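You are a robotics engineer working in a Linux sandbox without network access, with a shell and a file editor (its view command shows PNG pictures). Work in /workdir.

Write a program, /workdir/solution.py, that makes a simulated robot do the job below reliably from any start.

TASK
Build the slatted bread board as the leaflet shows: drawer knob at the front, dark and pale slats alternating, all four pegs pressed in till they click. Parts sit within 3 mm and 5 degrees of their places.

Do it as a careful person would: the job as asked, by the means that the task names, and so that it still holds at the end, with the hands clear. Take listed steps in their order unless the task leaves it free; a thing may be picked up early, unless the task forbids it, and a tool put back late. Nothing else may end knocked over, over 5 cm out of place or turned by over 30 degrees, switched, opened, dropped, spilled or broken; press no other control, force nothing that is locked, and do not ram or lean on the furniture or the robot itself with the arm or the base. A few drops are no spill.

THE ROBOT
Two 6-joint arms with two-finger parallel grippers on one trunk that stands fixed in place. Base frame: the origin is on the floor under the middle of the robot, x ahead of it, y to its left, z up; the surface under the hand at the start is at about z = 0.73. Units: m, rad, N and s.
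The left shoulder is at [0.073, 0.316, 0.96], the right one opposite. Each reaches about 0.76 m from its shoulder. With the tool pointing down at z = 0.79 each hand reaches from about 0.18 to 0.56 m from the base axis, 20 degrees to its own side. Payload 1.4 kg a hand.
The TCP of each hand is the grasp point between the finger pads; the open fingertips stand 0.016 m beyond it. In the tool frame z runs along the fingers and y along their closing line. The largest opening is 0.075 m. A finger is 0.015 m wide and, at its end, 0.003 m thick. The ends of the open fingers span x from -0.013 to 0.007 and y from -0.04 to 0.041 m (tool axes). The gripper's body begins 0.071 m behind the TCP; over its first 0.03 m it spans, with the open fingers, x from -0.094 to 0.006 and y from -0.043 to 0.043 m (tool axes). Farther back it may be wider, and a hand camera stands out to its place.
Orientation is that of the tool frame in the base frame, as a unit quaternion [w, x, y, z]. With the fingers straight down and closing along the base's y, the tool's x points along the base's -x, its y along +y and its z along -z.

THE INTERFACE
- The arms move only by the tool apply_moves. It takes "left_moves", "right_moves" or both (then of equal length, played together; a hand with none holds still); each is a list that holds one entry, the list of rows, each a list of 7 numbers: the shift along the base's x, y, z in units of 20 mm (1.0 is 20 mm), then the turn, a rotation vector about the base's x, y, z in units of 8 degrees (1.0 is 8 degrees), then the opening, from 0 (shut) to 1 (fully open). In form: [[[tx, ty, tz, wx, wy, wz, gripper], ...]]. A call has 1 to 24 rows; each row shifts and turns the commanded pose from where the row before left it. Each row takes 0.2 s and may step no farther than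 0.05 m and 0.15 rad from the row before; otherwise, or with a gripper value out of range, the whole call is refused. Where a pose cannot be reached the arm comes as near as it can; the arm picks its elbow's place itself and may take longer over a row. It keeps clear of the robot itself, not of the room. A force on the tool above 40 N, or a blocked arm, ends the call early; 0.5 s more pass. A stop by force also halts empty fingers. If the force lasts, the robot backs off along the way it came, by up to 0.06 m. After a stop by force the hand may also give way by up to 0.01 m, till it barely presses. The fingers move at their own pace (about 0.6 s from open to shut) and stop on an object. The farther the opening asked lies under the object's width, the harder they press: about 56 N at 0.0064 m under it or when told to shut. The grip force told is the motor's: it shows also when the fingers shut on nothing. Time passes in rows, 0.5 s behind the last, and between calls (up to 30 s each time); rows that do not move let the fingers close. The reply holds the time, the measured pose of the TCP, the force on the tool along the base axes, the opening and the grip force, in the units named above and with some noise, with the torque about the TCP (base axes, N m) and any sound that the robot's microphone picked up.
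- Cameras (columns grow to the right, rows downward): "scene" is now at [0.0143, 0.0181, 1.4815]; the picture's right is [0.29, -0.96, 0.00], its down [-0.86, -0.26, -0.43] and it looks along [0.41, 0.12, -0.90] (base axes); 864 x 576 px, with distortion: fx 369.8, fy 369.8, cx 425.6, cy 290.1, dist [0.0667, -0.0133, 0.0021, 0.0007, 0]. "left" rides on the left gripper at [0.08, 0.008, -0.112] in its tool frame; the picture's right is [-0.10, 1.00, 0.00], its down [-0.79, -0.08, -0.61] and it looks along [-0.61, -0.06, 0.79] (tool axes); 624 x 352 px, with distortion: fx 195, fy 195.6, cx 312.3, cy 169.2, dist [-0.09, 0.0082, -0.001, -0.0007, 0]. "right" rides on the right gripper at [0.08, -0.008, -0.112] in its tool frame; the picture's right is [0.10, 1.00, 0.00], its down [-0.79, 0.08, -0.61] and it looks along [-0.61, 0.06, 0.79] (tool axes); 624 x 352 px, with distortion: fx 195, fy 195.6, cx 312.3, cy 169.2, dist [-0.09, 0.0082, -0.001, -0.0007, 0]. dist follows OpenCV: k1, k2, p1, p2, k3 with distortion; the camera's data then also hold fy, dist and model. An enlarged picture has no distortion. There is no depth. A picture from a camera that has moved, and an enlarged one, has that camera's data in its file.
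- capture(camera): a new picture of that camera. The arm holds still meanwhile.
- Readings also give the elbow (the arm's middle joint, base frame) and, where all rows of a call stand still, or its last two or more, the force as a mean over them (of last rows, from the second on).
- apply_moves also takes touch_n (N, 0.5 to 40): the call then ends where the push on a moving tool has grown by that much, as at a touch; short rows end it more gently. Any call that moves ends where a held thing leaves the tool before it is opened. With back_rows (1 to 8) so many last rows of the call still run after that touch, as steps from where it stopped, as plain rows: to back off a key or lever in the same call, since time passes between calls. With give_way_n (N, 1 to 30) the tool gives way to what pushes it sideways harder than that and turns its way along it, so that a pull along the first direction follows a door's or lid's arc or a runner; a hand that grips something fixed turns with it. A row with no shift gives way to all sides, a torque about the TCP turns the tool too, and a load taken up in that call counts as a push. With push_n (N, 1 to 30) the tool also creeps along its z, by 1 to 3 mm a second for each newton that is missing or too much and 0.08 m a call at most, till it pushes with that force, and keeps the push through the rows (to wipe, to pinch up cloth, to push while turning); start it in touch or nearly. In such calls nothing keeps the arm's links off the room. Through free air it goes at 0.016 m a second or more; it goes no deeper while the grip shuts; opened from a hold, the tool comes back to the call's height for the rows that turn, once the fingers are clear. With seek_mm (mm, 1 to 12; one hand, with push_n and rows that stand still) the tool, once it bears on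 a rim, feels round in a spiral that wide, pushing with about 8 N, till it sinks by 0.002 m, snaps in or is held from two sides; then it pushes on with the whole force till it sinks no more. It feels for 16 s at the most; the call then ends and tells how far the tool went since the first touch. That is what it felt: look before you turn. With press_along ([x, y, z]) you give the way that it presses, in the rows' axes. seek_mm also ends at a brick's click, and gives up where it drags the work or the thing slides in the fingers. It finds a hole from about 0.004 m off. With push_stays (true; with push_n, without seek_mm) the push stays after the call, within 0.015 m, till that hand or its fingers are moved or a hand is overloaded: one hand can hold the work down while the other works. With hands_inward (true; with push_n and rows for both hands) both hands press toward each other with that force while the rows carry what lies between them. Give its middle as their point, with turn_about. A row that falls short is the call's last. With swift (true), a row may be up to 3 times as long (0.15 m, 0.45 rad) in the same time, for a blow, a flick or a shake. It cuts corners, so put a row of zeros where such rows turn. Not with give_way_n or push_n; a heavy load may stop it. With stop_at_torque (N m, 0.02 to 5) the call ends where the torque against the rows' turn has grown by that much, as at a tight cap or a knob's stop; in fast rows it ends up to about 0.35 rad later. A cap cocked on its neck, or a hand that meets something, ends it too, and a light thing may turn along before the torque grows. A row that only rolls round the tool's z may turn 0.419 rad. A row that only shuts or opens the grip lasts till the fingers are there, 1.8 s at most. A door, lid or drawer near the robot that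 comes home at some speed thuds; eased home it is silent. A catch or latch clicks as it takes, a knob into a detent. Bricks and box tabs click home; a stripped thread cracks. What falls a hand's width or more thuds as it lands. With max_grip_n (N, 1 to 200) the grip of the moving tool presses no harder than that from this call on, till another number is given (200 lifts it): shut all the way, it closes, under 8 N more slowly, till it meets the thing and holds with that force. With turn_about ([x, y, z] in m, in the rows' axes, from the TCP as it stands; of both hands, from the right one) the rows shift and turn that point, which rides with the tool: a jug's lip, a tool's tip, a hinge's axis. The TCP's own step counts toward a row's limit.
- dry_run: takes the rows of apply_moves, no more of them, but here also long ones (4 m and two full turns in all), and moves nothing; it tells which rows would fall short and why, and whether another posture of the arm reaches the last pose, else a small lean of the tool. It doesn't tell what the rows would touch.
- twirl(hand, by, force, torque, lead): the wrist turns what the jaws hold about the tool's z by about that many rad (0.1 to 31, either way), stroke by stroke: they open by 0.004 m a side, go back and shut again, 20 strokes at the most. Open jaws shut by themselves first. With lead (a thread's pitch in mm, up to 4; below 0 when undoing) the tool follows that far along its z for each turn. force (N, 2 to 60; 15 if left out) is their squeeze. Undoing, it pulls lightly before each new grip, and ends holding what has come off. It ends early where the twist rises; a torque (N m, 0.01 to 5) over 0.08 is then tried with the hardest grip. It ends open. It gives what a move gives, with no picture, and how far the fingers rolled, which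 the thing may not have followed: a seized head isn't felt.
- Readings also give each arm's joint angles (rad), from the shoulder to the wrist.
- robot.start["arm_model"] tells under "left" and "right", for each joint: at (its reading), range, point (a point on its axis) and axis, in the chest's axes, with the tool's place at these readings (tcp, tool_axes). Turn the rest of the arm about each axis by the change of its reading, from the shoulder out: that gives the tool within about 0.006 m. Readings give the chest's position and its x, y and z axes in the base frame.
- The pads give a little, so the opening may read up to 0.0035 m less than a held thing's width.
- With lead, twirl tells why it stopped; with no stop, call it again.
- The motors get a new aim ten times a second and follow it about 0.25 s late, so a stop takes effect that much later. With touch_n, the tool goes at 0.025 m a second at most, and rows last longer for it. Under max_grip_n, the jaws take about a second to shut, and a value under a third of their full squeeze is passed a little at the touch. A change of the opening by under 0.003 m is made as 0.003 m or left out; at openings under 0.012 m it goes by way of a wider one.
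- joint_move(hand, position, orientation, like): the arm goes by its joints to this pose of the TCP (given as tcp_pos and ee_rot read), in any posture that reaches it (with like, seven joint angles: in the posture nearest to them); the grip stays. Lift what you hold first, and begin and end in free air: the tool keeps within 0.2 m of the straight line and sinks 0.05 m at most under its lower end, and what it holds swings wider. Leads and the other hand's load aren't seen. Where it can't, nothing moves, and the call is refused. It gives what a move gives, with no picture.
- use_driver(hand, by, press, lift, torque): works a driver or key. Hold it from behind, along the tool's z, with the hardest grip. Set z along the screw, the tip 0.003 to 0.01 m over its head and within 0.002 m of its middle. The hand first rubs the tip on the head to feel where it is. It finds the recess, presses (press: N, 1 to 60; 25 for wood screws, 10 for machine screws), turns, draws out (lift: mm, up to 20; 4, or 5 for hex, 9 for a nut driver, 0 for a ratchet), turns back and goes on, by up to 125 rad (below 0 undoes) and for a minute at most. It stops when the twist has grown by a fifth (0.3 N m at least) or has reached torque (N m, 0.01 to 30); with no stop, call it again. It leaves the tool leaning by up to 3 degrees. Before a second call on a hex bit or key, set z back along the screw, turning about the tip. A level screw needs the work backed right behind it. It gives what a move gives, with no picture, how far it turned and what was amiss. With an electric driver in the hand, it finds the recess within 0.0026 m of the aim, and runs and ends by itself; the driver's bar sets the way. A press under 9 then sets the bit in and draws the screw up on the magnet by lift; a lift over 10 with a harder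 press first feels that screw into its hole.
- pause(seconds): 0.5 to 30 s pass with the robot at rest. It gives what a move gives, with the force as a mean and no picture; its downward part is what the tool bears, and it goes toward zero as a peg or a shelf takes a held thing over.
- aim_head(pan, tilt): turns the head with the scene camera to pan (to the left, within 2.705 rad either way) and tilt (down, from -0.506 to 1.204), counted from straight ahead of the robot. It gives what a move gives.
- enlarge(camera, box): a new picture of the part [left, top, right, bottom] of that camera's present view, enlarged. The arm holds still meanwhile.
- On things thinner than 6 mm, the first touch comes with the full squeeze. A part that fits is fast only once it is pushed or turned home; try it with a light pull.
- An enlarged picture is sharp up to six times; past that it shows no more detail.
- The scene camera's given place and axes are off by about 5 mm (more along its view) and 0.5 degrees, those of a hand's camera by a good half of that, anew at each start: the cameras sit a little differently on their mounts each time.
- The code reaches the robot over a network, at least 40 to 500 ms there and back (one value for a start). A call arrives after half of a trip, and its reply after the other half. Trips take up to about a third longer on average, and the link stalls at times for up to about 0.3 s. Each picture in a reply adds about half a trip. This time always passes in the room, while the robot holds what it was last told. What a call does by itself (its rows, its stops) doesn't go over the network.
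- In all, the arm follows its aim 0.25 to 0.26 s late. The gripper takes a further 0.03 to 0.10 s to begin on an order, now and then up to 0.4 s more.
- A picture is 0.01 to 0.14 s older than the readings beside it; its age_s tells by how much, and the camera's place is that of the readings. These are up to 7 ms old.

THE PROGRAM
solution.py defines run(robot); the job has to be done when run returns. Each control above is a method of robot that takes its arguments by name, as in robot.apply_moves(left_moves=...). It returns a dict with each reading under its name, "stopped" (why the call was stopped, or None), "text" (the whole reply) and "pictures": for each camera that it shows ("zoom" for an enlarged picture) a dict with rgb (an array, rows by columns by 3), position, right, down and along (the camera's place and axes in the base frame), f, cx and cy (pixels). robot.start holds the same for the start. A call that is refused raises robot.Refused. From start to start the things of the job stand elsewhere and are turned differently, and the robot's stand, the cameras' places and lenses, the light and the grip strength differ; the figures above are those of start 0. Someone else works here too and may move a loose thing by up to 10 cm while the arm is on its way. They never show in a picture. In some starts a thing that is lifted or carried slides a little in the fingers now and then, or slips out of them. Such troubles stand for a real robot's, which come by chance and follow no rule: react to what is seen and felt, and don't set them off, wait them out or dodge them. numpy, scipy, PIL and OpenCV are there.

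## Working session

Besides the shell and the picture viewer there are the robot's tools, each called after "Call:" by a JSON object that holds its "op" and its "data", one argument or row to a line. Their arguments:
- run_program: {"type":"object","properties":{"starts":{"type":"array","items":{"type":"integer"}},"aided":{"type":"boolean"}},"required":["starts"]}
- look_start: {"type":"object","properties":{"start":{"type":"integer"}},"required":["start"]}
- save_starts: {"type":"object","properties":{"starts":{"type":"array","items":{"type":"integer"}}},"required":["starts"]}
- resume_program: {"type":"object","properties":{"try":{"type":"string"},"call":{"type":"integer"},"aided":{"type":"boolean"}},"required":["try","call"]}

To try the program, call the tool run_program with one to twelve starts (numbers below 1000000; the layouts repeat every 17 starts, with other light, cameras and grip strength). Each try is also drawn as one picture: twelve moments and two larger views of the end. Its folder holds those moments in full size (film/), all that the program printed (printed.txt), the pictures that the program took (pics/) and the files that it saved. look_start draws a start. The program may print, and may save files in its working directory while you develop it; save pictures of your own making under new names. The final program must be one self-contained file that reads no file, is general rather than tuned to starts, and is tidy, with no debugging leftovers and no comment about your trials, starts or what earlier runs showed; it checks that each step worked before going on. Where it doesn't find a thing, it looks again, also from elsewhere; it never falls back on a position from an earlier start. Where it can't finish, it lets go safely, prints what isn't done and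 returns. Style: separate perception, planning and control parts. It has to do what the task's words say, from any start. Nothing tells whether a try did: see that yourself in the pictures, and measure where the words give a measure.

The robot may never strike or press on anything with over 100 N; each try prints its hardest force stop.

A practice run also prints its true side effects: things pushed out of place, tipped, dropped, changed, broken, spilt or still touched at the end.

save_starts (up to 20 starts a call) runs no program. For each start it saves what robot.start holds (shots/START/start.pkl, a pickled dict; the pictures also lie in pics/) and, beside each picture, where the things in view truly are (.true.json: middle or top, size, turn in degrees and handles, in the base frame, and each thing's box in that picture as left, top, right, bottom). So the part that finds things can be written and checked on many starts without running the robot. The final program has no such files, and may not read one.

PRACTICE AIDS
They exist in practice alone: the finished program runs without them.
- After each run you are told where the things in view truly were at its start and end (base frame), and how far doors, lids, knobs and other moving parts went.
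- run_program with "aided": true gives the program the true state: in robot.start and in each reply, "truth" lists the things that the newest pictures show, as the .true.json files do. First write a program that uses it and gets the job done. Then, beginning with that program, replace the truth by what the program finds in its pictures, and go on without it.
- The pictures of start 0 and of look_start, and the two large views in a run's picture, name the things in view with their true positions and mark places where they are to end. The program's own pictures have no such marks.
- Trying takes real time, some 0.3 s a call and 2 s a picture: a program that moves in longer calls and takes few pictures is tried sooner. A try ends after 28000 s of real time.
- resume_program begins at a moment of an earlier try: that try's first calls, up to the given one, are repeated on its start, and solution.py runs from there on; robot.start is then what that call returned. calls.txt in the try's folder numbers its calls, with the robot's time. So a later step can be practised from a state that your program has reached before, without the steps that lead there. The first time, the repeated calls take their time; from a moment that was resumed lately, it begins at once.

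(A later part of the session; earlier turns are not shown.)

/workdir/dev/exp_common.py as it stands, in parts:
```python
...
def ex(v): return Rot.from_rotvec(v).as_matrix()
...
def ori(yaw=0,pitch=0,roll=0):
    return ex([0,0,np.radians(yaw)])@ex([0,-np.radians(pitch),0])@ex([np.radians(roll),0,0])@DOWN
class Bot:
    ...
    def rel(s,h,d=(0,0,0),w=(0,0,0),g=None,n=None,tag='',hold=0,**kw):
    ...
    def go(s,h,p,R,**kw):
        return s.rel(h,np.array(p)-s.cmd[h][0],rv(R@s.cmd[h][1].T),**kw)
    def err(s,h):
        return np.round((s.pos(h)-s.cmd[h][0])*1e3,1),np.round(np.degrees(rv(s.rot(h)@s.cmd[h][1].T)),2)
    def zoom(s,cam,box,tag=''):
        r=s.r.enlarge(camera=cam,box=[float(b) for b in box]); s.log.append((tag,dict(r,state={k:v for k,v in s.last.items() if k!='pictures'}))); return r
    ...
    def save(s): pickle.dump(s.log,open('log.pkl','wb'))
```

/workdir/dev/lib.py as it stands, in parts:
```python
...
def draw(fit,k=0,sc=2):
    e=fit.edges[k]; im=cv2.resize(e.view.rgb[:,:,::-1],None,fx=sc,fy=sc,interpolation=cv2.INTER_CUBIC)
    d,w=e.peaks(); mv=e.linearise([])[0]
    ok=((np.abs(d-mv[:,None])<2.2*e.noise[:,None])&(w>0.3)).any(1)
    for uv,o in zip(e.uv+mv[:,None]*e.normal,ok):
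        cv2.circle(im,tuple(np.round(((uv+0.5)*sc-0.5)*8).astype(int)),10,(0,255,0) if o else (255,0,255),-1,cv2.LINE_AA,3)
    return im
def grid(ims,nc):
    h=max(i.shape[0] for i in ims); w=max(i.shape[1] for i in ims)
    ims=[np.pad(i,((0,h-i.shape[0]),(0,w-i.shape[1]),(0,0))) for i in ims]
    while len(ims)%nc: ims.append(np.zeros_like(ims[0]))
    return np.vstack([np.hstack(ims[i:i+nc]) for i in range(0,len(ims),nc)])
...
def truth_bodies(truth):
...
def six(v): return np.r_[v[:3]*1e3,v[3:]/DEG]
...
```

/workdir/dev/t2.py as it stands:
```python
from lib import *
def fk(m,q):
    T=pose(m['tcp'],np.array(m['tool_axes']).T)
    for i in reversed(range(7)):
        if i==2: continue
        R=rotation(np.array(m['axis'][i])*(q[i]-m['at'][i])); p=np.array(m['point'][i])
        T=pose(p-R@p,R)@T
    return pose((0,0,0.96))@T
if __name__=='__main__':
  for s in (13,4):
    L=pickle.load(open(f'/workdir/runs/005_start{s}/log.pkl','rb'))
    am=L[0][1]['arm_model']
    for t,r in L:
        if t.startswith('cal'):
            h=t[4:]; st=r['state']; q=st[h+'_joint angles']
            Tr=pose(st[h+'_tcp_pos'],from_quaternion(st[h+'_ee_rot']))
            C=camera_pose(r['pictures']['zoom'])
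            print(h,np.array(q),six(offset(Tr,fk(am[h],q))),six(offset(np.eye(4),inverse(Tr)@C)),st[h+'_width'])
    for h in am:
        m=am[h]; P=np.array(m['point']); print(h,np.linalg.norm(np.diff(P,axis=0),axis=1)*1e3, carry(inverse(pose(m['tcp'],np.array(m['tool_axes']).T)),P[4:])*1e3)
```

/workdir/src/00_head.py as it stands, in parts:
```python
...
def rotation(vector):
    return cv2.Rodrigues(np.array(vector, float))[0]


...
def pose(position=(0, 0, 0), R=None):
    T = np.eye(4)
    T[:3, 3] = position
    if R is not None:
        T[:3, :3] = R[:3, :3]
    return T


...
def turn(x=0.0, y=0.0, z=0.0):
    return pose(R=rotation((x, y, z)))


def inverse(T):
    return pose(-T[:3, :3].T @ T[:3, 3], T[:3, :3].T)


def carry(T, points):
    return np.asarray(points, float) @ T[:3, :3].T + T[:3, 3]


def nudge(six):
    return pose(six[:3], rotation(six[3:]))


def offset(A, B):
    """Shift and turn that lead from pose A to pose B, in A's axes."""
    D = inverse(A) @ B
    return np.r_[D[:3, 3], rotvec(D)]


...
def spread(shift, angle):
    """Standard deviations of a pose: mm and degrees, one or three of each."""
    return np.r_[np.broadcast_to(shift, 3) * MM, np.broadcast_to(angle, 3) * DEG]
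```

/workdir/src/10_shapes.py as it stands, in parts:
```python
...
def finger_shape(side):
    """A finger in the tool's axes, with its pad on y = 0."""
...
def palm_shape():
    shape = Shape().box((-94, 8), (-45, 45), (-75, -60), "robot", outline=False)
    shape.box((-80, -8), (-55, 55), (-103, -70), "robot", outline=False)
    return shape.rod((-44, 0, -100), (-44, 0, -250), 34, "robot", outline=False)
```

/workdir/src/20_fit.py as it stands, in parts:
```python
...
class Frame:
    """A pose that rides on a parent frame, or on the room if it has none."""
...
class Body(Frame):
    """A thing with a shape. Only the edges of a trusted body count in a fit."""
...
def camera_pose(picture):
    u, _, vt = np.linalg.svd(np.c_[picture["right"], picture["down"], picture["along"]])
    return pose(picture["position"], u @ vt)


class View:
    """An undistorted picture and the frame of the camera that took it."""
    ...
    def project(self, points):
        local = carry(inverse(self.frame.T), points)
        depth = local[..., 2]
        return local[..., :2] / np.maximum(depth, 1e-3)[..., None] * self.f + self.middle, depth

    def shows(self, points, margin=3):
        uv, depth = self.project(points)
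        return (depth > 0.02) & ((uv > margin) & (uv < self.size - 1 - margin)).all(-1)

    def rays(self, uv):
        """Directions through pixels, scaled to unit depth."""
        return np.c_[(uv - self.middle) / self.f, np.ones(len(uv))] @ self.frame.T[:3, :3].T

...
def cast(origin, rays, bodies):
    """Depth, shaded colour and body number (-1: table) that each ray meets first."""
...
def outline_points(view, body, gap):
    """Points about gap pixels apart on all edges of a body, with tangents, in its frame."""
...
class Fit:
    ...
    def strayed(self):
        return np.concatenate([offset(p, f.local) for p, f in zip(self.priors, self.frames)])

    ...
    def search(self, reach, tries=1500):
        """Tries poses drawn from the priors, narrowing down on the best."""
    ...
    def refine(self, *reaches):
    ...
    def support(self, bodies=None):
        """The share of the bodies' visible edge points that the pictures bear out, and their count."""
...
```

View /workdir/tmp/a.png

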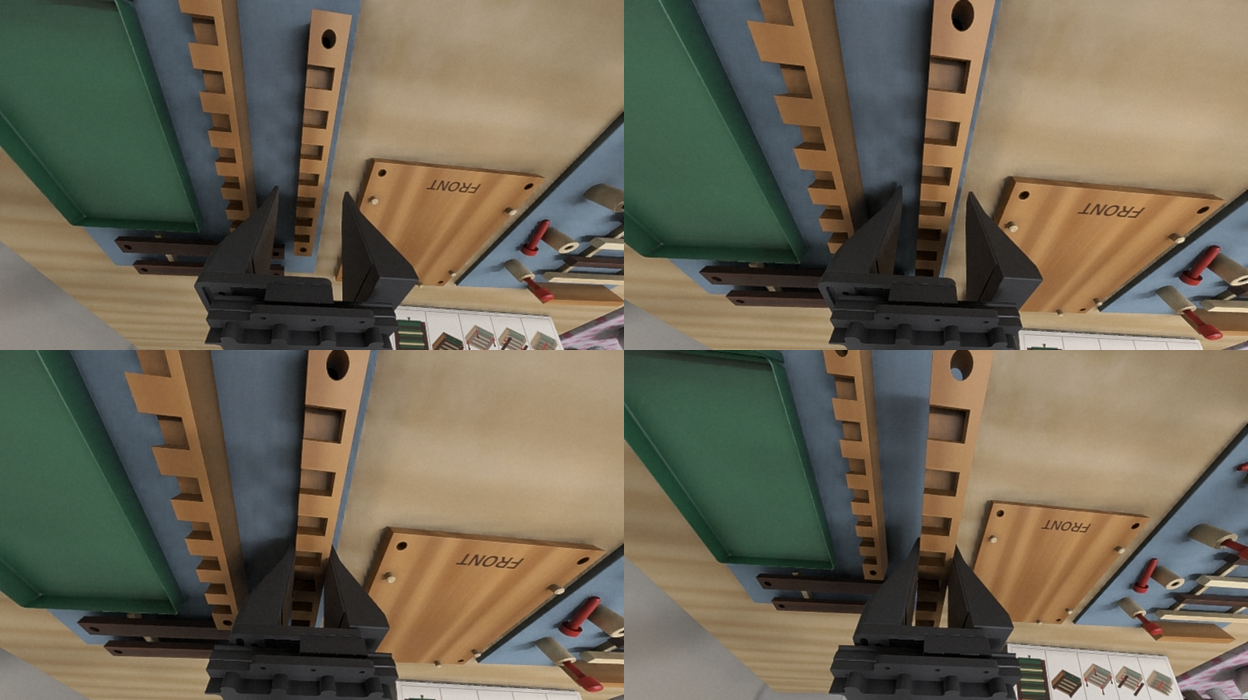

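```bash
cd /workdir; cat > src/30_arm.py <<'EOF'
# ---------------------------------------------------------------------------
# The arms: kinematics, and what the readings miss
# ---------------------------------------------------------------------------

class Kinematics:
    """An arm of swing, three pitch joints, side tilt and roll, in its own joint angles."""

    JOINTS = (0, 1, 3, 4, 5, 6)

    def __init__(self, model, chest):
        points = carry(chest, model["point"])[list(self.JOINTS)]
        axes = (np.array(model["axis"]) @ chest[:3, :3].T)[list(self.JOINTS)]
        tool = chest @ pose(model["tcp"], np.array(model["tool_axes"]).T)
        wrist = points[5] + axes[5] * ((points[4] - points[5]) @ axes[5])
        self.foot = np.r_[points[0, :2], points[1, 2]]
        self.links = np.linalg.norm(np.diff([self.foot, *points[1:4], wrist], axis=0), axis=1)
        self.wrist = carry(inverse(tool), wrist)
        q = self.joints(tool)
        own_axes = [UP] + [rotation(UP * q[0])[:, 1]] * 3
        own_axes += [rotation(UP * q[0]) @ rotation((0, q[1:4].sum(), 0))[:, 0], tool[:3, 2]]
        sign = np.sign((axes * own_axes).sum(1))
        travel = (np.array(model["range"]) - np.array(model["at"])[:, None])[list(self.JOINTS)]
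        self.low, self.high = np.sort(q[:, None] + sign[:, None] * travel, axis=1).T

    def forward(self, q):
        T = pose(self.foot) @ turn(z=q[0]) @ pose((self.links[0], 0, 0))
        for angle, length in zip(q[1:4], self.links[1:]):
            T = T @ turn(y=angle) @ pose((0, 0, length))
        return T @ turn(x=q[4]) @ turn(z=q[5]) @ pose(-self.wrist)

    def joints(self, T):
        """Joint angles for any number of tool poses; out of reach, the elbow's is negative."""
        R = T[..., :3, :3]
        x, y, z = np.moveaxis(R @ self.wrist + T[..., :3, 3] - self.foot, -1, 0)
        swing = np.arctan2(y, x)
        c, s = np.cos(swing)[..., None], np.sin(swing)[..., None]
        out, side = c * R[..., 0, :] + s * R[..., 1, :], c * R[..., 1, :] - s * R[..., 0, :]
        pitch = np.arctan2(out[..., 2], R[..., 2, 2]) % (2 * np.pi)
        shoulder, upper, fore, hand = self.links
        r, z = np.hypot(x, y) - shoulder - hand * np.sin(pitch), z - hand * np.cos(pitch)
        cosine = (r * r + z * z - upper ** 2 - fore ** 2) / (2 * upper * fore)
        elbow = np.arccos(np.clip(cosine, -1, 1))
        lean = np.arctan2(r, z) - np.arctan2(fore * np.sin(elbow), upper + fore * np.cos(elbow))
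        return np.stack([swing, lean, elbow - np.maximum(cosine - 1, 0), pitch - lean - elbow,
                         -np.arcsin(np.clip(side[..., 2], -1, 1)),
                         np.arctan2(side[..., 0], side[..., 1])], -1)

    def room(self, T):
        """How far, in rad, poses are from the nearest joint stop or a stretched elbow."""
        q = self.joints(T)
        stretch = 0.25 * (q[..., 2] - 0.2)
        return np.minimum(np.minimum(q - self.low, self.high - q).min(-1), stretch)

    def bones(self, T):
        """Shoulder, elbow and wrist-pitch points for any number of tool poses."""
        q = self.joints(T)
        out = np.stack([np.cos(q[..., 0]), np.sin(q[..., 0]), 0 * q[..., 0]], -1)
        points, angle = [self.foot + out * self.links[0]], 0
        for k in (1, 2):
            angle = angle + q[..., k, None]
            points.append(points[-1] + self.links[k] * (out * np.sin(angle) + UP * np.cos(angle)))
        return points


class Calibration:
    """A Kalman filter for the joints' offsets and the arm's place in the room.

    It turns the pose that the motors read into the true one and back.
    """

    PIVOT = pose((0.38, 0.0, 0.8))
    DRIFT = np.r_[np.full(6, 0.06 * DEG), spread(0.9, 0.12)]

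    def __init__(self, kinematics):
        self.kinematics, self.state = kinematics, np.zeros(12)
        self.covariance = np.diag(np.r_[np.array([1, 1.2, 1, 3, 1.3, 3]) * DEG, spread(14, 0.6)] ** 2)
        usual = pose(kinematics.foot * (1, 0.5, 0) + (0.3, 0, 0.82)) @ turn(y=np.pi)
        self.update(usual, usual, np.diag(spread(6, 100) ** 2))

    def stand(self, state):
        return self.PIVOT @ nudge(state[6:]) @ inverse(self.PIVOT)

    def true(self, reading, state=None):
        state = self.state if state is None else state
        q = self.kinematics.joints(reading)
        rest = inverse(self.kinematics.forward(q)) @ reading
        return self.stand(state) @ self.kinematics.forward(q + state[:6]) @ rest

    def reading(self, true):
        T = inverse(self.stand(self.state)) @ true
        q = self.kinematics.joints(T)
        return self.kinematics.forward(q - self.state[:6]) @ inverse(self.kinematics.forward(q)) @ T

    def slope(self, reading):
        T = self.true(reading)
        return np.array([offset(T, self.true(reading, self.state + 1e-3 * e)) / 1e-3
                         for e in np.eye(12)]).T

    def doubt(self, reading):
        H = self.slope(reading)
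        return np.sqrt(np.diag(H @ self.covariance @ H.T))

    def drift(self, before, after):
        """The model holds less well the farther the arm has gone."""
        way = offset(before, after)
        amount = min(np.linalg.norm(way[:3]) / 0.2 + np.linalg.norm(way[3:]) / 1.0 + 0.05, 2.0)
        self.covariance = self.covariance + np.diag(self.DRIFT ** 2) * amount

    def update(self, reading, seen, covariance):
        H = self.slope(reading)
        gain = self.covariance @ H.T @ np.linalg.inv(H @ self.covariance @ H.T + covariance)
        for _ in range(2):
            change = offset(self.true(reading), seen)
            self.state = self.state + gain @ change
            covariance = None if covariance is None else covariance
            break
        self.covariance = self.covariance - gain @ H @ self.covariance


EOF
python3 - <<'EOF'
import re
p='/workdir/src/30_arm.py'; s=open(p).read()
a=s.index("        for _ in range(2):\n            change"); b=s.index("        self.covariance = self.covariance - gain")
s=s[:a]+"        self.state = self.state + gain @ offset(self.true(reading), seen)\n"+s[b:]
open(p,'w').write(s)
EOF
cd dev; cat > t10.py <<'EOF'
from lib import *
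for s in (4,10,11,13):
    am,out=pickle.load(open(f'/workdir/tmp/cal{s}.pkl','rb'))
    for h in ('left','right'):
        K=Kinematics(am[h],pose((0,0,0.96))); C=Calibration(K)
        if s==4: print(K.links,K.wrist*1e3,K.low,K.high)
        rows=[o for o in out if o[0]==h]; prev=None
        if (s,h) in((4,'right'),(13,'right')): rows=rows[:4]+rows[5:]
        for _,q,Tr,mount,Th,cov in rows:
            if prev is not None: C.drift(prev,Tr)
            prev=Tr
            a=six(offset(C.true(Tr),Th)); d=six(C.doubt(Tr))
            C.update(Tr,Th,cov)
            if s in(4,13): print(h,a,d,six(offset(C.true(Tr),Th)), np.abs(six(offset(C.reading(C.true(Tr)),Tr))).max().round(3))
EOF
python3 t10.py
```

```text
[0.02 0.26 0.25 0.07] [ -44.03    0.06 -166.24] [-3.02 -1.54 -0.21 -1.3  -1.54 -2.06] [2.58 2.06 2.81 1.78 1.54 2.06]
left [-0.42 -1.54  2.29  2.05 -3.83 -2.  ] [6.23 6.11 5.81 1.45 2.55 3.22] [ 0.15 -0.04  0.7  -0.05 -0.04 -0.03] 0.0
left [ 0.97  1.83  2.99  0.44  0.26 -0.22] [1.77 2.28 1.58 0.23 0.23 0.19] [-0.17  0.17 -0.03  0.08  0.09 -0.02] 0.0
left [ 0.61 -0.72 -3.58  0.42 -0.44  0.54] [1.92 1.95 2.13 0.46 0.24 0.3 ] [ 0.09  0.12  0.    0.06 -0.06  0.01] 0.0
left [ 1.15  2.46  5.17 -0.67  0.16 -0.19] [2.46 2.56 2.61 0.34 0.42 0.25] [ 0.23 -0.18 -0.02 -0.06 -0.14 -0.08] 0.0
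left [-4.41  4.2  -1.91  0.72  0.27 -0.06] [1.49 2.06 2.08 0.26 0.25 0.23] [-1.22  0.17 -0.62  0.17  0.19 -0.19] 0.0
left [ 2.11  2.35 -1.66 -0.06 -0.19 -0.04] [1.8  1.67 1.76 0.23 0.27 0.24] [ 0.03  0.04  0.    0.01 -0.02  0.01] 0.0
[0.02 0.26 0.25 0.07] [ -43.94   -0.04 -166.32] [-2.58 -1.54 -0.2  -1.3  -1.54 -2.06] [3.02 2.06 2.81 1.78 1.54 2.06]
right [-2.3  -4.21  6.18  1.01  1.29  4.16] [7.57 6.83 6.78 2.1  2.06 3.22] [ 0.07 -0.03  0.05 -0.03  0.03 -0.  ] 0.0
right [ 0.6  -0.23  0.26  0.05  0.05  0.05] [0.6  0.59 0.55 0.08 0.13 0.07] [ 0.    0.03  0.01  0.01 -0.    0.01] 0.0
right [-2.02  2.49  1.04  0.77  0.21 -0.47] [1.73 2.4  2.11 0.33 0.39 0.26] [-0.42  0.91  0.07  0.23  0.15  0.01] 0.0
right [ 1.22  0.11 -0.82  0.14  0.16 -0.2 ] [0.45 0.55 0.41 0.12 0.11 0.07] [ 0.11  0.22 -0.29  0.08  0.07 -0.06] 0.0
right [ 3.45 -0.14  0.3  -0.05 -0.21 -0.21] [2.37 1.86 1.67 0.22 0.42 0.46] [ 0.47 -0.19  0.04 -0.04 -0.1  -0.12] 0.0
left [ 0.07 -5.91 -6.33 -0.4  -2.64  0.56] [6.48 6.23 6.35 1.88 2.26 3.22] [ 0.01  0.03  0.2  -0.   -0.    0.02] 0.0
left [ 2.25 -0.14  2.23  0.43  0.14  0.16] [1.89 2.16 1.71 0.2  0.22 0.19] [ 0.04  0.27 -0.05  0.08 -0.01  0.05] 0.0
left [ 5.4   0.73 -1.76 -0.07 -0.38  0.47] [1.74 2.16 1.88 0.44 0.21 0.26] [ 0.16  0.03  0.    0.02 -0.09 -0.  ] 0.0
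left [-4.08 -4.84 -1.18 -0.82  0.36 -0.32] [1.95 2.12 2.38 0.36 0.4  0.24] [-0.24 -0.17 -0.72 -0.15  0.11  0.01] 0.0
left [-2.18 -3.5   0.3   0.1  -0.45 -0.13] [1.58 1.67 1.74 0.25 0.26 0.22] [ 0.01 -0.01 -0.05  0.01 -0.05  0.01] 0.0
left [-2.68  4.92 -1.72 -0.38 -0.62  0.14] [1.65 1.64 1.64 0.23 0.28 0.24] [-0.    0.06  0.09  0.01 -0.03  0.02] 0.0
right [ 0.92  8.11 -3.23 -3.38 -3.16  0.2 ] [6.15 6.04 6.1  1.79 2.33 3.22] [ 0.03 -0.06  0.77  0.01 -0.01  0.04] 0.0
right [ 1.36  1.14  3.74 -0.27  0.66  0.2 ] [1.78 2.32 1.67 0.21 0.22 0.19] [-0.8   0.22 -0.24  0.01  0.27  0.09] 0.0
right [ 1.78 -1.96 -1.4   0.17 -0.34 -0.58] [1.75 1.99 1.93 0.42 0.23 0.26] [ 0.09 -0.07  0.02 -0.03 -0.04 -0.01] 0.0
right [ 0.88 -1.5   3.89  0.06  0.33  0.09] [2.2  2.21 2.34 0.36 0.42 0.24] [ 0.   -0.06  0.12 -0.04 -0.01  0.01] 0.0
right [-1.48 -0.21 -1.31 -0.05 -0.34  0.08] [1.79 1.6  1.54 0.22 0.28 0.23] [ 0.   -0.    0.   -0.   -0.01 -0.  ] 0.0
```

```bash
cd /workdir/dev; cat > t11.py <<'EOF'
from lib import *
ims=[]
for s in (4,10,11,13):
    L=pickle.load(open(f'/workdir/runs/005_start{s}/log.pkl','rb'))
    am,out=pickle.load(open(f'/workdir/tmp/cal{s}.pkl','rb'))
    B=truth_bodies(L[0][1]['truth']); M=pickle.load(open(f'/workdir/tmp/map{s}.pkl','rb'))
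    B+=[Body(k,T,trusted=False) for k,T in M if k=='mat']
    for i,((h,q,Tr,mount,Th,cov),r) in enumerate(zip(out,[r for t,r in L if t.startswith('cal')])):
        p=r['pictures']['zoom']; c=Frame(Th@mount); hand=Frame(inverse(mount),c); v=View(p,c)
        w=r['state'][h+'_width']/2
        R=[Body('finger',pose((0,sd*w,0)),hand,finger_shape(sd)) for sd in(-1,1)]
        P=[Body('robot',np.eye(4),hand,palm_shape(),False)]
        f=Fit([v],B+R+P,{hand:spread(3,0.3)},R).search(9*MM,600).refine(4*MM,1.9*MM)
        print(s,h,round(w*2e3,1),six(f.strayed()),np.round(f.support(),2),six(f.doubt(hand)))
        if s==13 and i in(0,2,6,8): ims.append(draw(f,0,4)[4*160:4*300,4*170:4*450])
cv2.imwrite('/workdir/tmp/a.png',cv2.resize(grid(ims,2),None,fx=0.7,fy=0.7,interpolation=cv2.INTER_AREA))
EOF
python3 t11.py
```

```text
4 left 75.0 [ 2.54 -1.5  -4.06  0.01 -0.29  0.01] [ 0.69 52.  ] [0.44 0.29 1.23 0.25 0.28 0.29]
4 left 30.0 [ 2.66 -2.45 -0.48  0.04 -0.14  0.09] [ 0.73 44.  ] [0.98 0.3  2.19 0.26 0.29 0.29]
4 left 12.0 [ 3.14 -1.1  -0.57  0.02 -0.11  0.11] [ 0.58 72.  ] [1.24 0.25 2.32 0.25 0.29 0.29]
4 left 30.0 [ 1.85 -2.19 -0.78  0.13 -0.1   0.05] [ 0.72 40.  ] [1.07 0.34 2.34 0.26 0.29 0.3 ]
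4 left 0.0 [ 0.67 -2.06  0.83 -0.06 -0.11  0.01] [ 0.76 33.  ] [1.59 0.34 2.51 0.27 0.3  0.3 ]
4 left 22.0 [ 2.64 -1.67 -0.6   0.06 -0.14  0.12] [ 0.63 63.  ] [1.06 0.25 2.19 0.26 0.29 0.29]
4 right 75.0 [ 1.95 -1.81 -3.75 -0.03 -0.21 -0.  ] [ 0.65 49.  ] [0.47 0.31 1.36 0.26 0.29 0.29]
4 right 30.5 [ 1.86 -2.34 -2.34 -0.05 -0.14 -0.01] [ 0.7 53. ] [0.91 0.24 2.02 0.26 0.29 0.29]
4 right 12.5 [ 2.16 -2.49  0.37 -0.06 -0.1  -0.11] [ 0.8 50. ] [1.31 0.22 2.42 0.26 0.29 0.29]
4 right 30.5 [ 3.27 -2.05 -3.16 -0.13 -0.15 -0.04] [ 0.75 61.  ] [0.83 0.21 1.82 0.25 0.29 0.28]
4 right 0.0 [-0.91 -1.87  0.47  0.08 -0.12 -0.02] [ 0.87 31.  ] [1.56 0.29 2.52 0.28 0.29 0.3 ]
4 right 22.0 [ 3.03 -2.86 -1.4   0.04 -0.13 -0.05] [ 0.56 75.  ] [1.01 0.21 2.08 0.25 0.29 0.29]
10 left 75.0 [ 1.61 -1.33 -1.63  0.16 -0.31 -0.06] [ 0.71 52.  ] [0.44 0.28 1.2  0.25 0.28 0.29]
10 left 29.6 [ 2.52 -1.37 -0.49  0.15 -0.17  0.01] [ 0.75 48.  ] [0.95 0.27 2.09 0.26 0.29 0.29]
10 left 11.5 [ 3.62 -0.15 -0.16  0.21 -0.09  0.14] [ 0.67 70.  ] [1.23 0.23 2.3  0.25 0.29 0.29]
10 left 29.6 [ 1.17 -1.18  0.07  0.17 -0.13  0.02] [ 0.64 45.  ] [0.98 0.27 2.15 0.26 0.29 0.29]
10 left 0.0 [ 0.71 -1.36  1.15  0.01 -0.11  0.  ] [ 0.76 34.  ] [1.59 0.33 2.52 0.27 0.3  0.3 ]
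10 left 22.1 [ 2.03 -1.29  0.68  0.14 -0.1   0.09] [ 0.61 61.  ] [1.05 0.26 2.17 0.26 0.29 0.29]
10 right 75.0 [ 1.36  2.33  2.77  0.21 -0.16 -0.12] [ 0.48 50.  ] [0.63 0.39 1.39 0.29 0.29 0.29]
10 right 29.4 [ 6.17 -1.45 -2.19  0.09 -0.15 -0.01] [ 0.72 53.  ] [0.87 0.24 2.02 0.25 0.29 0.29]
10 right 11.5 [ 5.73 -2.02  0.34 -0.05 -0.09 -0.17] [ 0.78 69.  ] [1.16 0.2  2.27 0.25 0.29 0.29]
10 right 29.4 [ 6.23 -2.68 -1.37  0.08 -0.15  0.02] [ 0.74 53.  ] [0.88 0.24 2.03 0.25 0.29 0.29]
10 right 0.0 [ 2.5  -0.97  1.75  0.02 -0.08 -0.  ] [ 0.84 32.  ] [1.52 0.29 2.55 0.27 0.29 0.3 ]
10 right 22.1 [ 5.12 -0.76  1.32  0.1  -0.11  0.02] [ 0.6 62. ] [0.98 0.25 2.15 0.26 0.29 0.29]
11 left 74.9 [ 0.5   2.57 -1.98  0.09 -0.32 -0.05] [ 0.69 52.  ] [0.45 0.28 1.22 0.25 0.29 0.29]
11 left 29.6 [ 1.58  3.47 -0.51  0.07 -0.2  -0.02] [ 0.74 53.  ] [0.91 0.23 2.   0.25 0.29 0.29]
11 left 11.7 [ 2.32  2.4   0.96  0.12 -0.12  0.11] [ 0.66 64.  ] [1.25 0.21 2.33 0.26 0.29 0.29]
11 left 29.6 [ 2.78  3.44 -0.24  0.   -0.17  0.01] [ 0.63 51.  ] [0.92 0.24 2.02 0.26 0.29 0.29]
11 left 0.0 [ 0.11  3.87  1.09  0.02 -0.12  0.  ] [ 0.71 34.  ] [1.59 0.28 2.53 0.27 0.3  0.3 ]
11 left 22.1 [ 1.58  3.01  0.6  -0.01 -0.14  0.05] [ 0.53 73.  ] [1.04 0.23 2.15 0.26 0.29 0.29]
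11 right 74.9 [ 2.38 -2.17 -1.66 -0.07 -0.34  0.02] [ 0.69 51.  ] [0.44 0.3  1.26 0.25 0.28 0.29]
11 right 29.6 [ 4.65 -2.79  0.77  0.01 -0.2   0.01] [ 0.75 52.  ] [0.86 0.23 1.98 0.26 0.29 0.29]
11 right 11.7 [ 3.19 -2.5   1.39 -0.17 -0.14 -0.13] [ 0.75 71.  ] [1.16 0.21 2.26 0.25 0.29 0.28]
11 right 29.6 [ 3.23 -0.94  0.57 -0.07 -0.18  0.02] [ 0.68 50.  ] [0.92 0.25 2.08 0.26 0.29 0.29]
11 right 0.0 [ 2.43 -2.24  2.54 -0.02 -0.14 -0.01] [ 0.69 32.  ] [1.54 0.3  2.56 0.28 0.3  0.3 ]
11 right 22.1 [ 2.7  -1.62  1.98 -0.06 -0.14 -0.03] [ 0.55 64.  ] [1.03 0.25 2.2  0.26 0.29 0.29]
13 left 75.0 [ 3.63  2.38  2.99  0.05 -0.31 -0.02] [ 0.76 49.  ] [0.42 0.28 1.17 0.25 0.28 0.29]
13 left 30.2 [ 5.66  3.26  2.64  0.09 -0.26 -0.01] [ 0.83 53.  ] [0.82 0.23 1.92 0.25 0.29 0.29]
13 left 12.3 [ 6.23  2.55  3.58  0.05 -0.17  0.05] [ 0.66 64.  ] [1.16 0.21 2.34 0.26 0.29 0.29]
13 left 30.2 [ 6.1   2.32  1.9  -0.02 -0.23  0.02] [ 0.82 51.  ] [0.84 0.24 1.95 0.25 0.29 0.29]
13 left 0.0 [ 4.9   2.9   3.84  0.02 -0.16  0.  ] [ 0.78 32.  ] [1.51 0.29 2.57 0.27 0.3  0.3 ]
13 left 22.0 [ 5.62  3.3   2.47  0.09 -0.21  0.08] [ 0.68 71.  ] [0.9  0.21 2.01 0.25 0.29 0.28]
13 right 75.0 [ 4.26 -1.66 -1.47  0.03 -0.34 -0.02] [ 0.75 51.  ] [0.42 0.29 1.18 0.25 0.28 0.29]
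13 right 30.2 [ 4.72 -2.13 -0.31 -0.05 -0.16  0.01] [ 0.8 51. ] [0.84 0.23 1.95 0.26 0.29 0.29]
13 right 12.3 [ 4.63 -1.7   1.38 -0.15 -0.12 -0.13] [ 0.71 70.  ] [1.13 0.21 2.25 0.25 0.29 0.29]
13 right 30.2 [ 4.39 -1.18  1.14  0.05 -0.18 -0.03] [ 0.85 53.  ] [0.85 0.24 1.94 0.25 0.29 0.29]
13 right 0.0 [ 2.94 -2.11  2.82  0.   -0.14 -0.01] [ 0.68 34.  ] [1.53 0.31 2.57 0.27 0.3  0.3 ]
13 right 22.0 [ 4.18 -1.28  3.24  0.05 -0.15 -0.02] [ 0.61 62.  ] [1.02 0.25 2.23 0.26 0.29 0.29]
```

View /workdir/tmp/a.png

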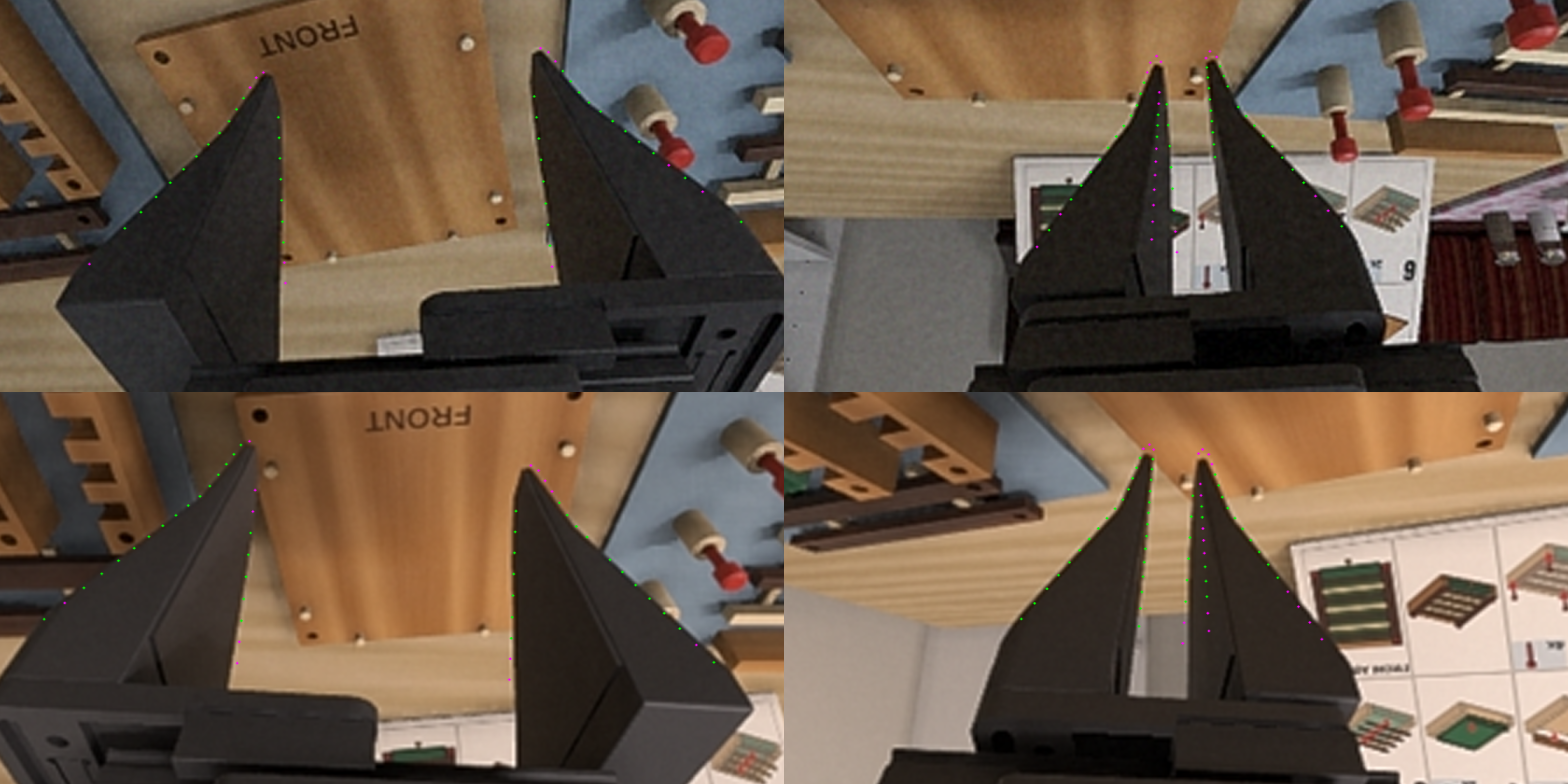

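```bash
cd /workdir; sed -n '/^def run/,$p' runs/005_start13/solution.py; cat runs/005_start13/printed.txt | tail -12; cd dev; python3 t8.py wW | grep joints
```

```text
def run(robot):
    b=Bot(robot); t0=time.time()
    base=[t for t in robot.start['truth'] if t['name'].startswith('bread')][0]
    bx,by,_=base['centre']
    home={'left':[0.16,0.42,0.97],'right':[0.16,-0.30,0.97]}
    for h in home: b.go(h,home[h],ori())
    sc=b.cap('scene','scene')['pictures']['scene']
    for (x0,x1,y0,y1) in [(-0.24,0.14,0.1,0.47),(-0.24,0.14,-0.16,0.16),(-0.24,0.14,-0.48,-0.13)]:
        uv=project(sc,[[bx+x,by+y,0.75] for x in(x0,x1) for y in (y0,y1)])
        b.zoom('scene',[*uv.min(0),*uv.max(0)],'tile')
    print('t',time.time()-t0)
    for h,sg in(('left',1),('right',-1)):
        for (x,y,z,yaw,pit,rol,g) in [(0.40,0.05,0.90,0,0,0,1),(0.42,0.0,0.83,-60,0,0,0.4),(0.45,0.05,0.84,20,30,0,0.16),(0.38,0.28,0.84,90,0,0,0.4),(0.35,0.28,0.84,-80,0,0,0.0),(0.42,0.1,0.85,0,10,-30,0.3)]:
            b.go(h,[x,by+sg*y,z],ori(sg*yaw,pit,sg*rol),g=g)
            b.zoom(h,[60,0,564,283],'cal_'+h)
        b.go(h,home[h],ori(),g=1)
    print('t',time.time()-t0)
    # push test: shut fingers on the front left dowel and pull
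    h='left'; a=np.radians(base['yaw']); p=np.array([bx,by])+ex([0,0,a])[:2,:2]@[-0.088,-0.065]
    b.go(h,[p[0],p[1],0.85],ori(),g=0.5)
    b.go(h,[p[0],p[1],0.775],ori(),g=0.5)
    r=b.rel(h,[0,0,-0.03],touch_n=4,n=6,tag='touch'); print(b.pos(h),b.last[h+'_wrist_force'])
    b.rel(h,[0,0,0.003]); b.zoom(h,[200,80,424,206],'dowel')
    r=b.rel(h,g=0,tag='grip'); print(r[h+'_width'],r[h+'_finger_force'],b.pos(h))
    r=b.rel(h,[-0.07,0,0],n=10,tag='pull'); print(b.err(h),r[h+'_wrist_force'])
    b.rel(h,g=0.5); b.rel(h,[0,0,0.1]); r=b.cap('scene','end'); print(r['truth'][0])
    print('t',time.time()-t0)
    b.save()
t 15.8387131690979
t 114.30926990509033
STOP touch stopped in row 5 (left hand): the force on the tool changed by as much as was asked; the commanded pose now lies on the row's line, as far along as the tool got
[0.4672 0.0564 0.7623] [0.4, 0.2, -0.1]
0.0073 51.2 [0.4684 0.0572 0.7651]
(array([19.7, -4.6, -1. ]), array([-0.58, -5.04,  0.48])) [6.2, -2.0, 2.4]
{'name': 'bread board base', 'centre': [0.506, -0.016, 0.741], 'size': [0.2, 0.22, 0.022], 'yaw': -74.0, 'tilt': 0, 'foot_top_z': [0.73, 0.752]}
t 149.47913146018982
4 left joints [-0.35  0.71 -0.12 -3.69 -1.59  1.31] mount [ 2.63 -0.65 -0.18 -0.27 -0.21 -0.27] [-12.12   3.12   1.36   7.34 -11.62   3.2 ]
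4 right joints [-0.53  1.35  0.18  0.47 -1.25  3.6 ] mount [ 0.58 -1.13 -0.46 -0.41 -0.01  0.08] [  5.86  -5.72   4.57 -10.14  -4.49   1.07]
10 left joints [-0.49  0.44  0.68  2.68 -0.78  1.62] mount [ 0.76  0.47 -4.21 -0.17  0.24  0.11] [ 15.63   0.85  -0.68   6.24 -15.91  -2.24]
10 right joints [-0.55  1.28 -0.13  1.78 -0.08  1.97] mount [ 0.62  0.88  3.02 -0.54  0.25  0.23] [  9.48  -1.9    0.99  -3.87 -18.8    2.1 ]
11 left joints [-0.02 -0.48  0.55 -2.81  0.93  0.64] mount [-3.44  2.06 -4.38  0.11  0.06  0.12] [-9.32 -1.18 -3.98 11.36 -7.92  2.26]
11 right joints [-0.3   0.07  0.61 -3.13 -1.   -4.97] mount [ 1.31  3.95 -3.66  0.01  0.1  -0.11] [ -9.03   1.68  -1.32 -11.02 -12.15  -2.91]
13 left joints [-0.01  0.15 -0.01 -1.49  0.87 -0.68] mount [-1.82  6.49 -8.28 -0.4  -0.14 -0.03] [-6.03 -1.93 -3.47 11.49 -9.61  1.77]
13 right joints [-0.72 -0.61  0.5  -3.77 -2.01 -0.72] mount [ 1.35  3.68 -2.89 -0.23  0.23  0.12] [-13.95  -2.09  -4.21 -10.68 -10.    -3.32]
```

```bash
cd /workdir/dev; cat > t12.py <<'EOF'
from lib import *
L=pickle.load(open('/workdir/runs/004_start0/log.pkl','rb'))
ims=[r['pictures']['zoom']['rgb'][:,:,::-1] for t,r in L if t=='geo']
print(len(ims))
cv2.imwrite('/workdir/tmp/a.png',cv2.resize(grid(ims,4),None,fx=0.4,fy=0.4,interpolation=cv2.INTER_AREA))
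EOF
python3 t12.py; cat geo1.py geo2.py; ls ../runs/003_start0/pics ../runs/002_start1/pics
```

```text
7
import pickle, numpy as np, cv2
L=pickle.load(open('runs/004_start0/log.pkl','rb'))
Z=[r['pictures']['zoom'] for t,r in L if t=='geo']
def proj(p,X):
    d=X-p['position']; z=d@p['along']
    return np.stack([p['f']*(d@p['right'])/z+p['cx'],p['f']*(d@p['down'])/z+p['cy']],-1)
def ortho(p,c,yaw,hw,hh,z,s=4000):
    a=np.radians(yaw); ux=np.array([np.cos(a),np.sin(a),0]); uy=np.array([-np.sin(a),np.cos(a),0])
    u,v=np.meshgrid(np.arange(-hw*s,hw*s)/s,-np.arange(-hh*s,hh*s)/s)
    X=np.array([c[0],c[1],z])+u[...,None]*ux+v[...,None]*uy
    m=proj(p,X).astype(np.float32)
    im=cv2.remap(p['rgb'],m[...,0],m[...,1],cv2.INTER_CUBIC)[:,:,::-1].copy()
    return im
if __name__=='__main__':
    a=ortho(Z[0],[0.461,0.191],-89,0.12,0.13,0.742)
    b=ortho(Z[1],[0.346,-0.035],-92,0.07,0.13,0.772)
    cv2.imwrite('tmp/a.png',np.hstack([a,b]))
    H=[r['pictures'] for t,r in L if t=='a']
    cv2.imwrite('tmp/b.png',cv2.resize(np.vstack([H[0]['left']['rgb'],H[1]['zoom']['rgb']])[:,:,::-1],None,fx=1.6,fy=1.6,interpolation=cv2.INTER_CUBIC))
    print({k:v for k,v in H[1]['zoom'].items() if k!='rgb'})
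import sys; sys.path.insert(0,'dev')
from geo1 import *
a=ortho(Z[2],[0.34,-0.2],-92,0.10,0.13,0.772)
b=ortho(Z[2],[0.34,-0.2],-92,0.10,0.13,0.758)
cv2.imwrite('tmp/a.png',np.hstack([a,b]))
L=pickle.load(open('runs/005_start10/log.pkl','rb'))
H=[r['pictures']['zoom']['rgb'][:,:,::-1] for t,r in L if t.startswith('cal')]
cv2.imwrite('tmp/b.png',np.vstack([np.hstack(H[i:i+3]) for i in range(0,12,3)]))
../runs/002_start1/pics:
000_left.json
000_left.png
000_right.json
000_right.png
000_scene.json
000_scene.png

../runs/003_start0/pics:
000_left.json
000_left.png
000_right.json
000_right.png
000_scene.json
000_scene.png
002_scene.json
002_scene.png
003_zoom.json
003_zoom.png
004_zoom.json
004_zoom.png
005_zoom.json
005_zoom.png
006_zoom.json
006_zoom.png
007_zoom.json
007_zoom.png
008_zoom.json
008_zoom.png
009_zoom.json
009_zoom.png
010_zoom.json
010_zoom.png
011_zoom.json
011_zoom.png
012_zoom.json
012_zoom.png
013_zoom.json
013_zoom.png
014_zoom.json
014_zoom.png
```

View /workdir/tmp/a.png

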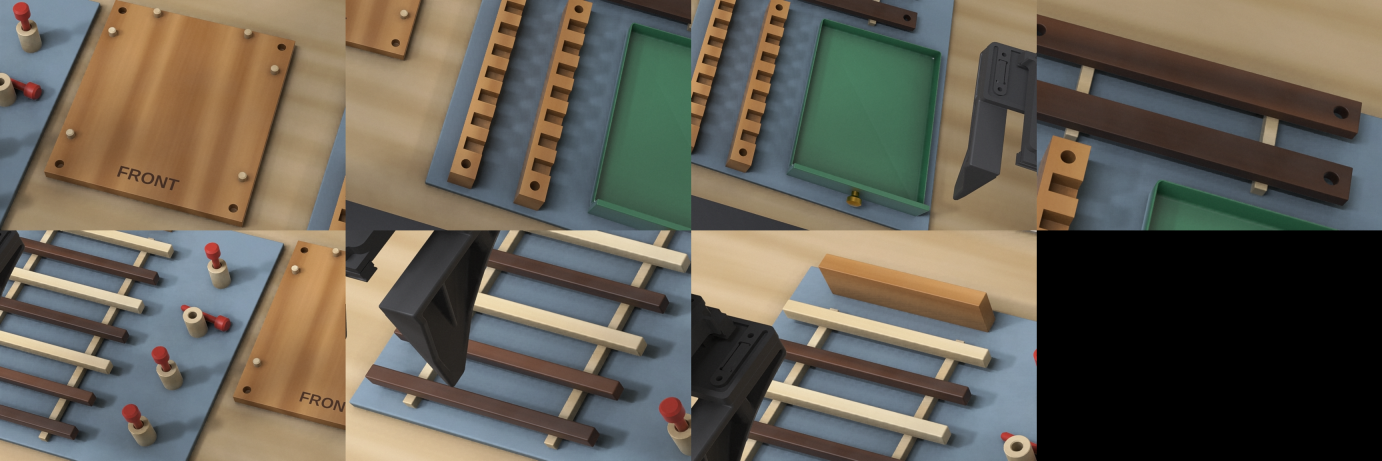

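```bash
cd /workdir/dev; cat >> lib.py <<'EOF'
def wire(view,bodies,sc=2,im=None,col=(0,255,255)):
    if im is None: im=cv2.resize(view.rgb[:,:,::-1],None,fx=sc,fy=sc,interpolation=cv2.INTER_CUBIC)
    for b in bodies:
        pts,_=outline_points(view,b,3)
        if not len(pts): continue
        W=carry(b.T,pts); ok=view.shows(W); uv,d=view.project(W[ok])
        if not len(uv): continue
        met=cast(view.frame.T[:3,3],view.rays(uv),bodies)[0]
        for p in uv[met>d-0.002]: cv2.circle(im,tuple(np.round(((p+0.5)*sc-0.5)*8).astype(int)),5,col,-1,cv2.LINE_AA,3)
    return im
EOF
cat > t12.py <<'EOF'
from lib import *
L=pickle.load(open('/workdir/runs/004_start0/log.pkl','rb'))
Z=[r['pictures']['zoom'] for t,r in L if t=='geo']
tr=json.load(open('/workdir/shots/0/pics/000_scene.true.json'))['things']
B=truth_bodies(tr); cam=Frame(camera_pose(Z[0])); V=[View(p,cam) for p in Z[:5]]
D=[b for b in B if b.kind=='drawer'][0]
f=Fit(V,B,{cam:spread(5,0.5)},[b for b in B if b is not D]).search(15*MM).refine(5*MM,2*MM)
print(six(f.strayed()),f.support(),[t for t in tr if 'drawer' in t['name']])
im=wire(V[2],B,2)
cv2.imwrite('/workdir/tmp/a.png',im[60:1100,440:1320])
EOF
python3 t12.py
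```

```text
[-9.65  0.84  6.3   0.46  0.45 -0.2 ] (np.float64(0.6575286415711947), 2444) [{'name': 'crumb drawer', 'centre': [0.34, -0.2, 0.755], 'size': [0.149, 0.223, 0.034], 'yaw': -92.0, 'tilt': 0, 'foot_top_z': [0.738, 0.772], 'box': [528, 281, 622, 398]}]
```

View /workdir/tmp/a.png

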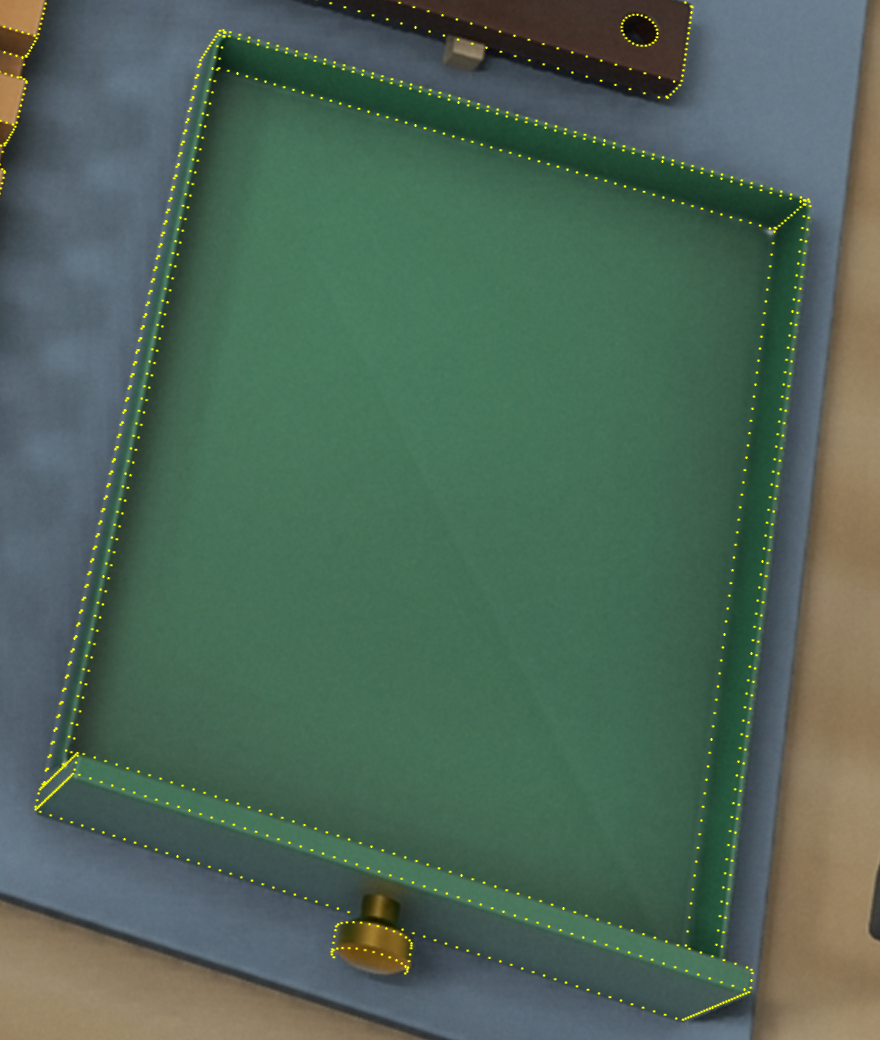

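```bash
cd /workdir; cp dev/exp_common.py solution.py; cat >> solution.py <<'EOF'
def run(robot):
    b=Bot(robot); rng=np.random.default_rng(1)
    base=[t for t in robot.start['truth'] if t['name'].startswith('bread')][0]
    bx,by,_=base['centre']
    b.go('right',[0.16,-0.30,0.97],ori())
    for h in('left','right'):
        if h=='right': b.go('left',[0.16,0.42,0.97],ori())
        b.go(h,[0.38,by+(0.03 if h=='left' else -0.08),0.84],ori(),g=1)
        for g in (1,0.5,0.2):
            b.rel(h,g=g); b.zoom(h,[222,100,402,201],'tip_'+h); 
            if g==1: b.zoom(h,[60,0,564,283],'wide_'+h)
        if h=='right': break
        for mode in ('plain','hold','dither','dither2'):
            E=[]
            for k in range(7):
                d=rng.normal(size=3)*0.001; w=rng.normal(size=3)*0.004
                if k==0: d=rng.normal(size=3)*0.008
                b.cmd[h]=[b.cmd[h][0]+d,ex(w)@b.cmd[h][1]]
                rows=[[*(d/0.02),*(w/np.radians(8)),0.2]]
                if mode=='hold': rows+=[[0]*6+[0.2]]*10
                if mode.startswith('dither'):
                    A=[0,3,-2.5,2,-1.5,1,-0.5,0] if mode=='dither' else [0,2,-1,0]
                    for a in np.diff(A): rows.append([a*0.05,a*0.05,a*0.05,a*0.02,a*0.02,a*0.04,0.2])
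                b.rows(h,[[float(x) for x in r] for r in rows],mode); E.append(np.r_[b.err(h)])
            print(mode); print(np.array(E))
    b.save()
EOF
```

```text
(no output)
```

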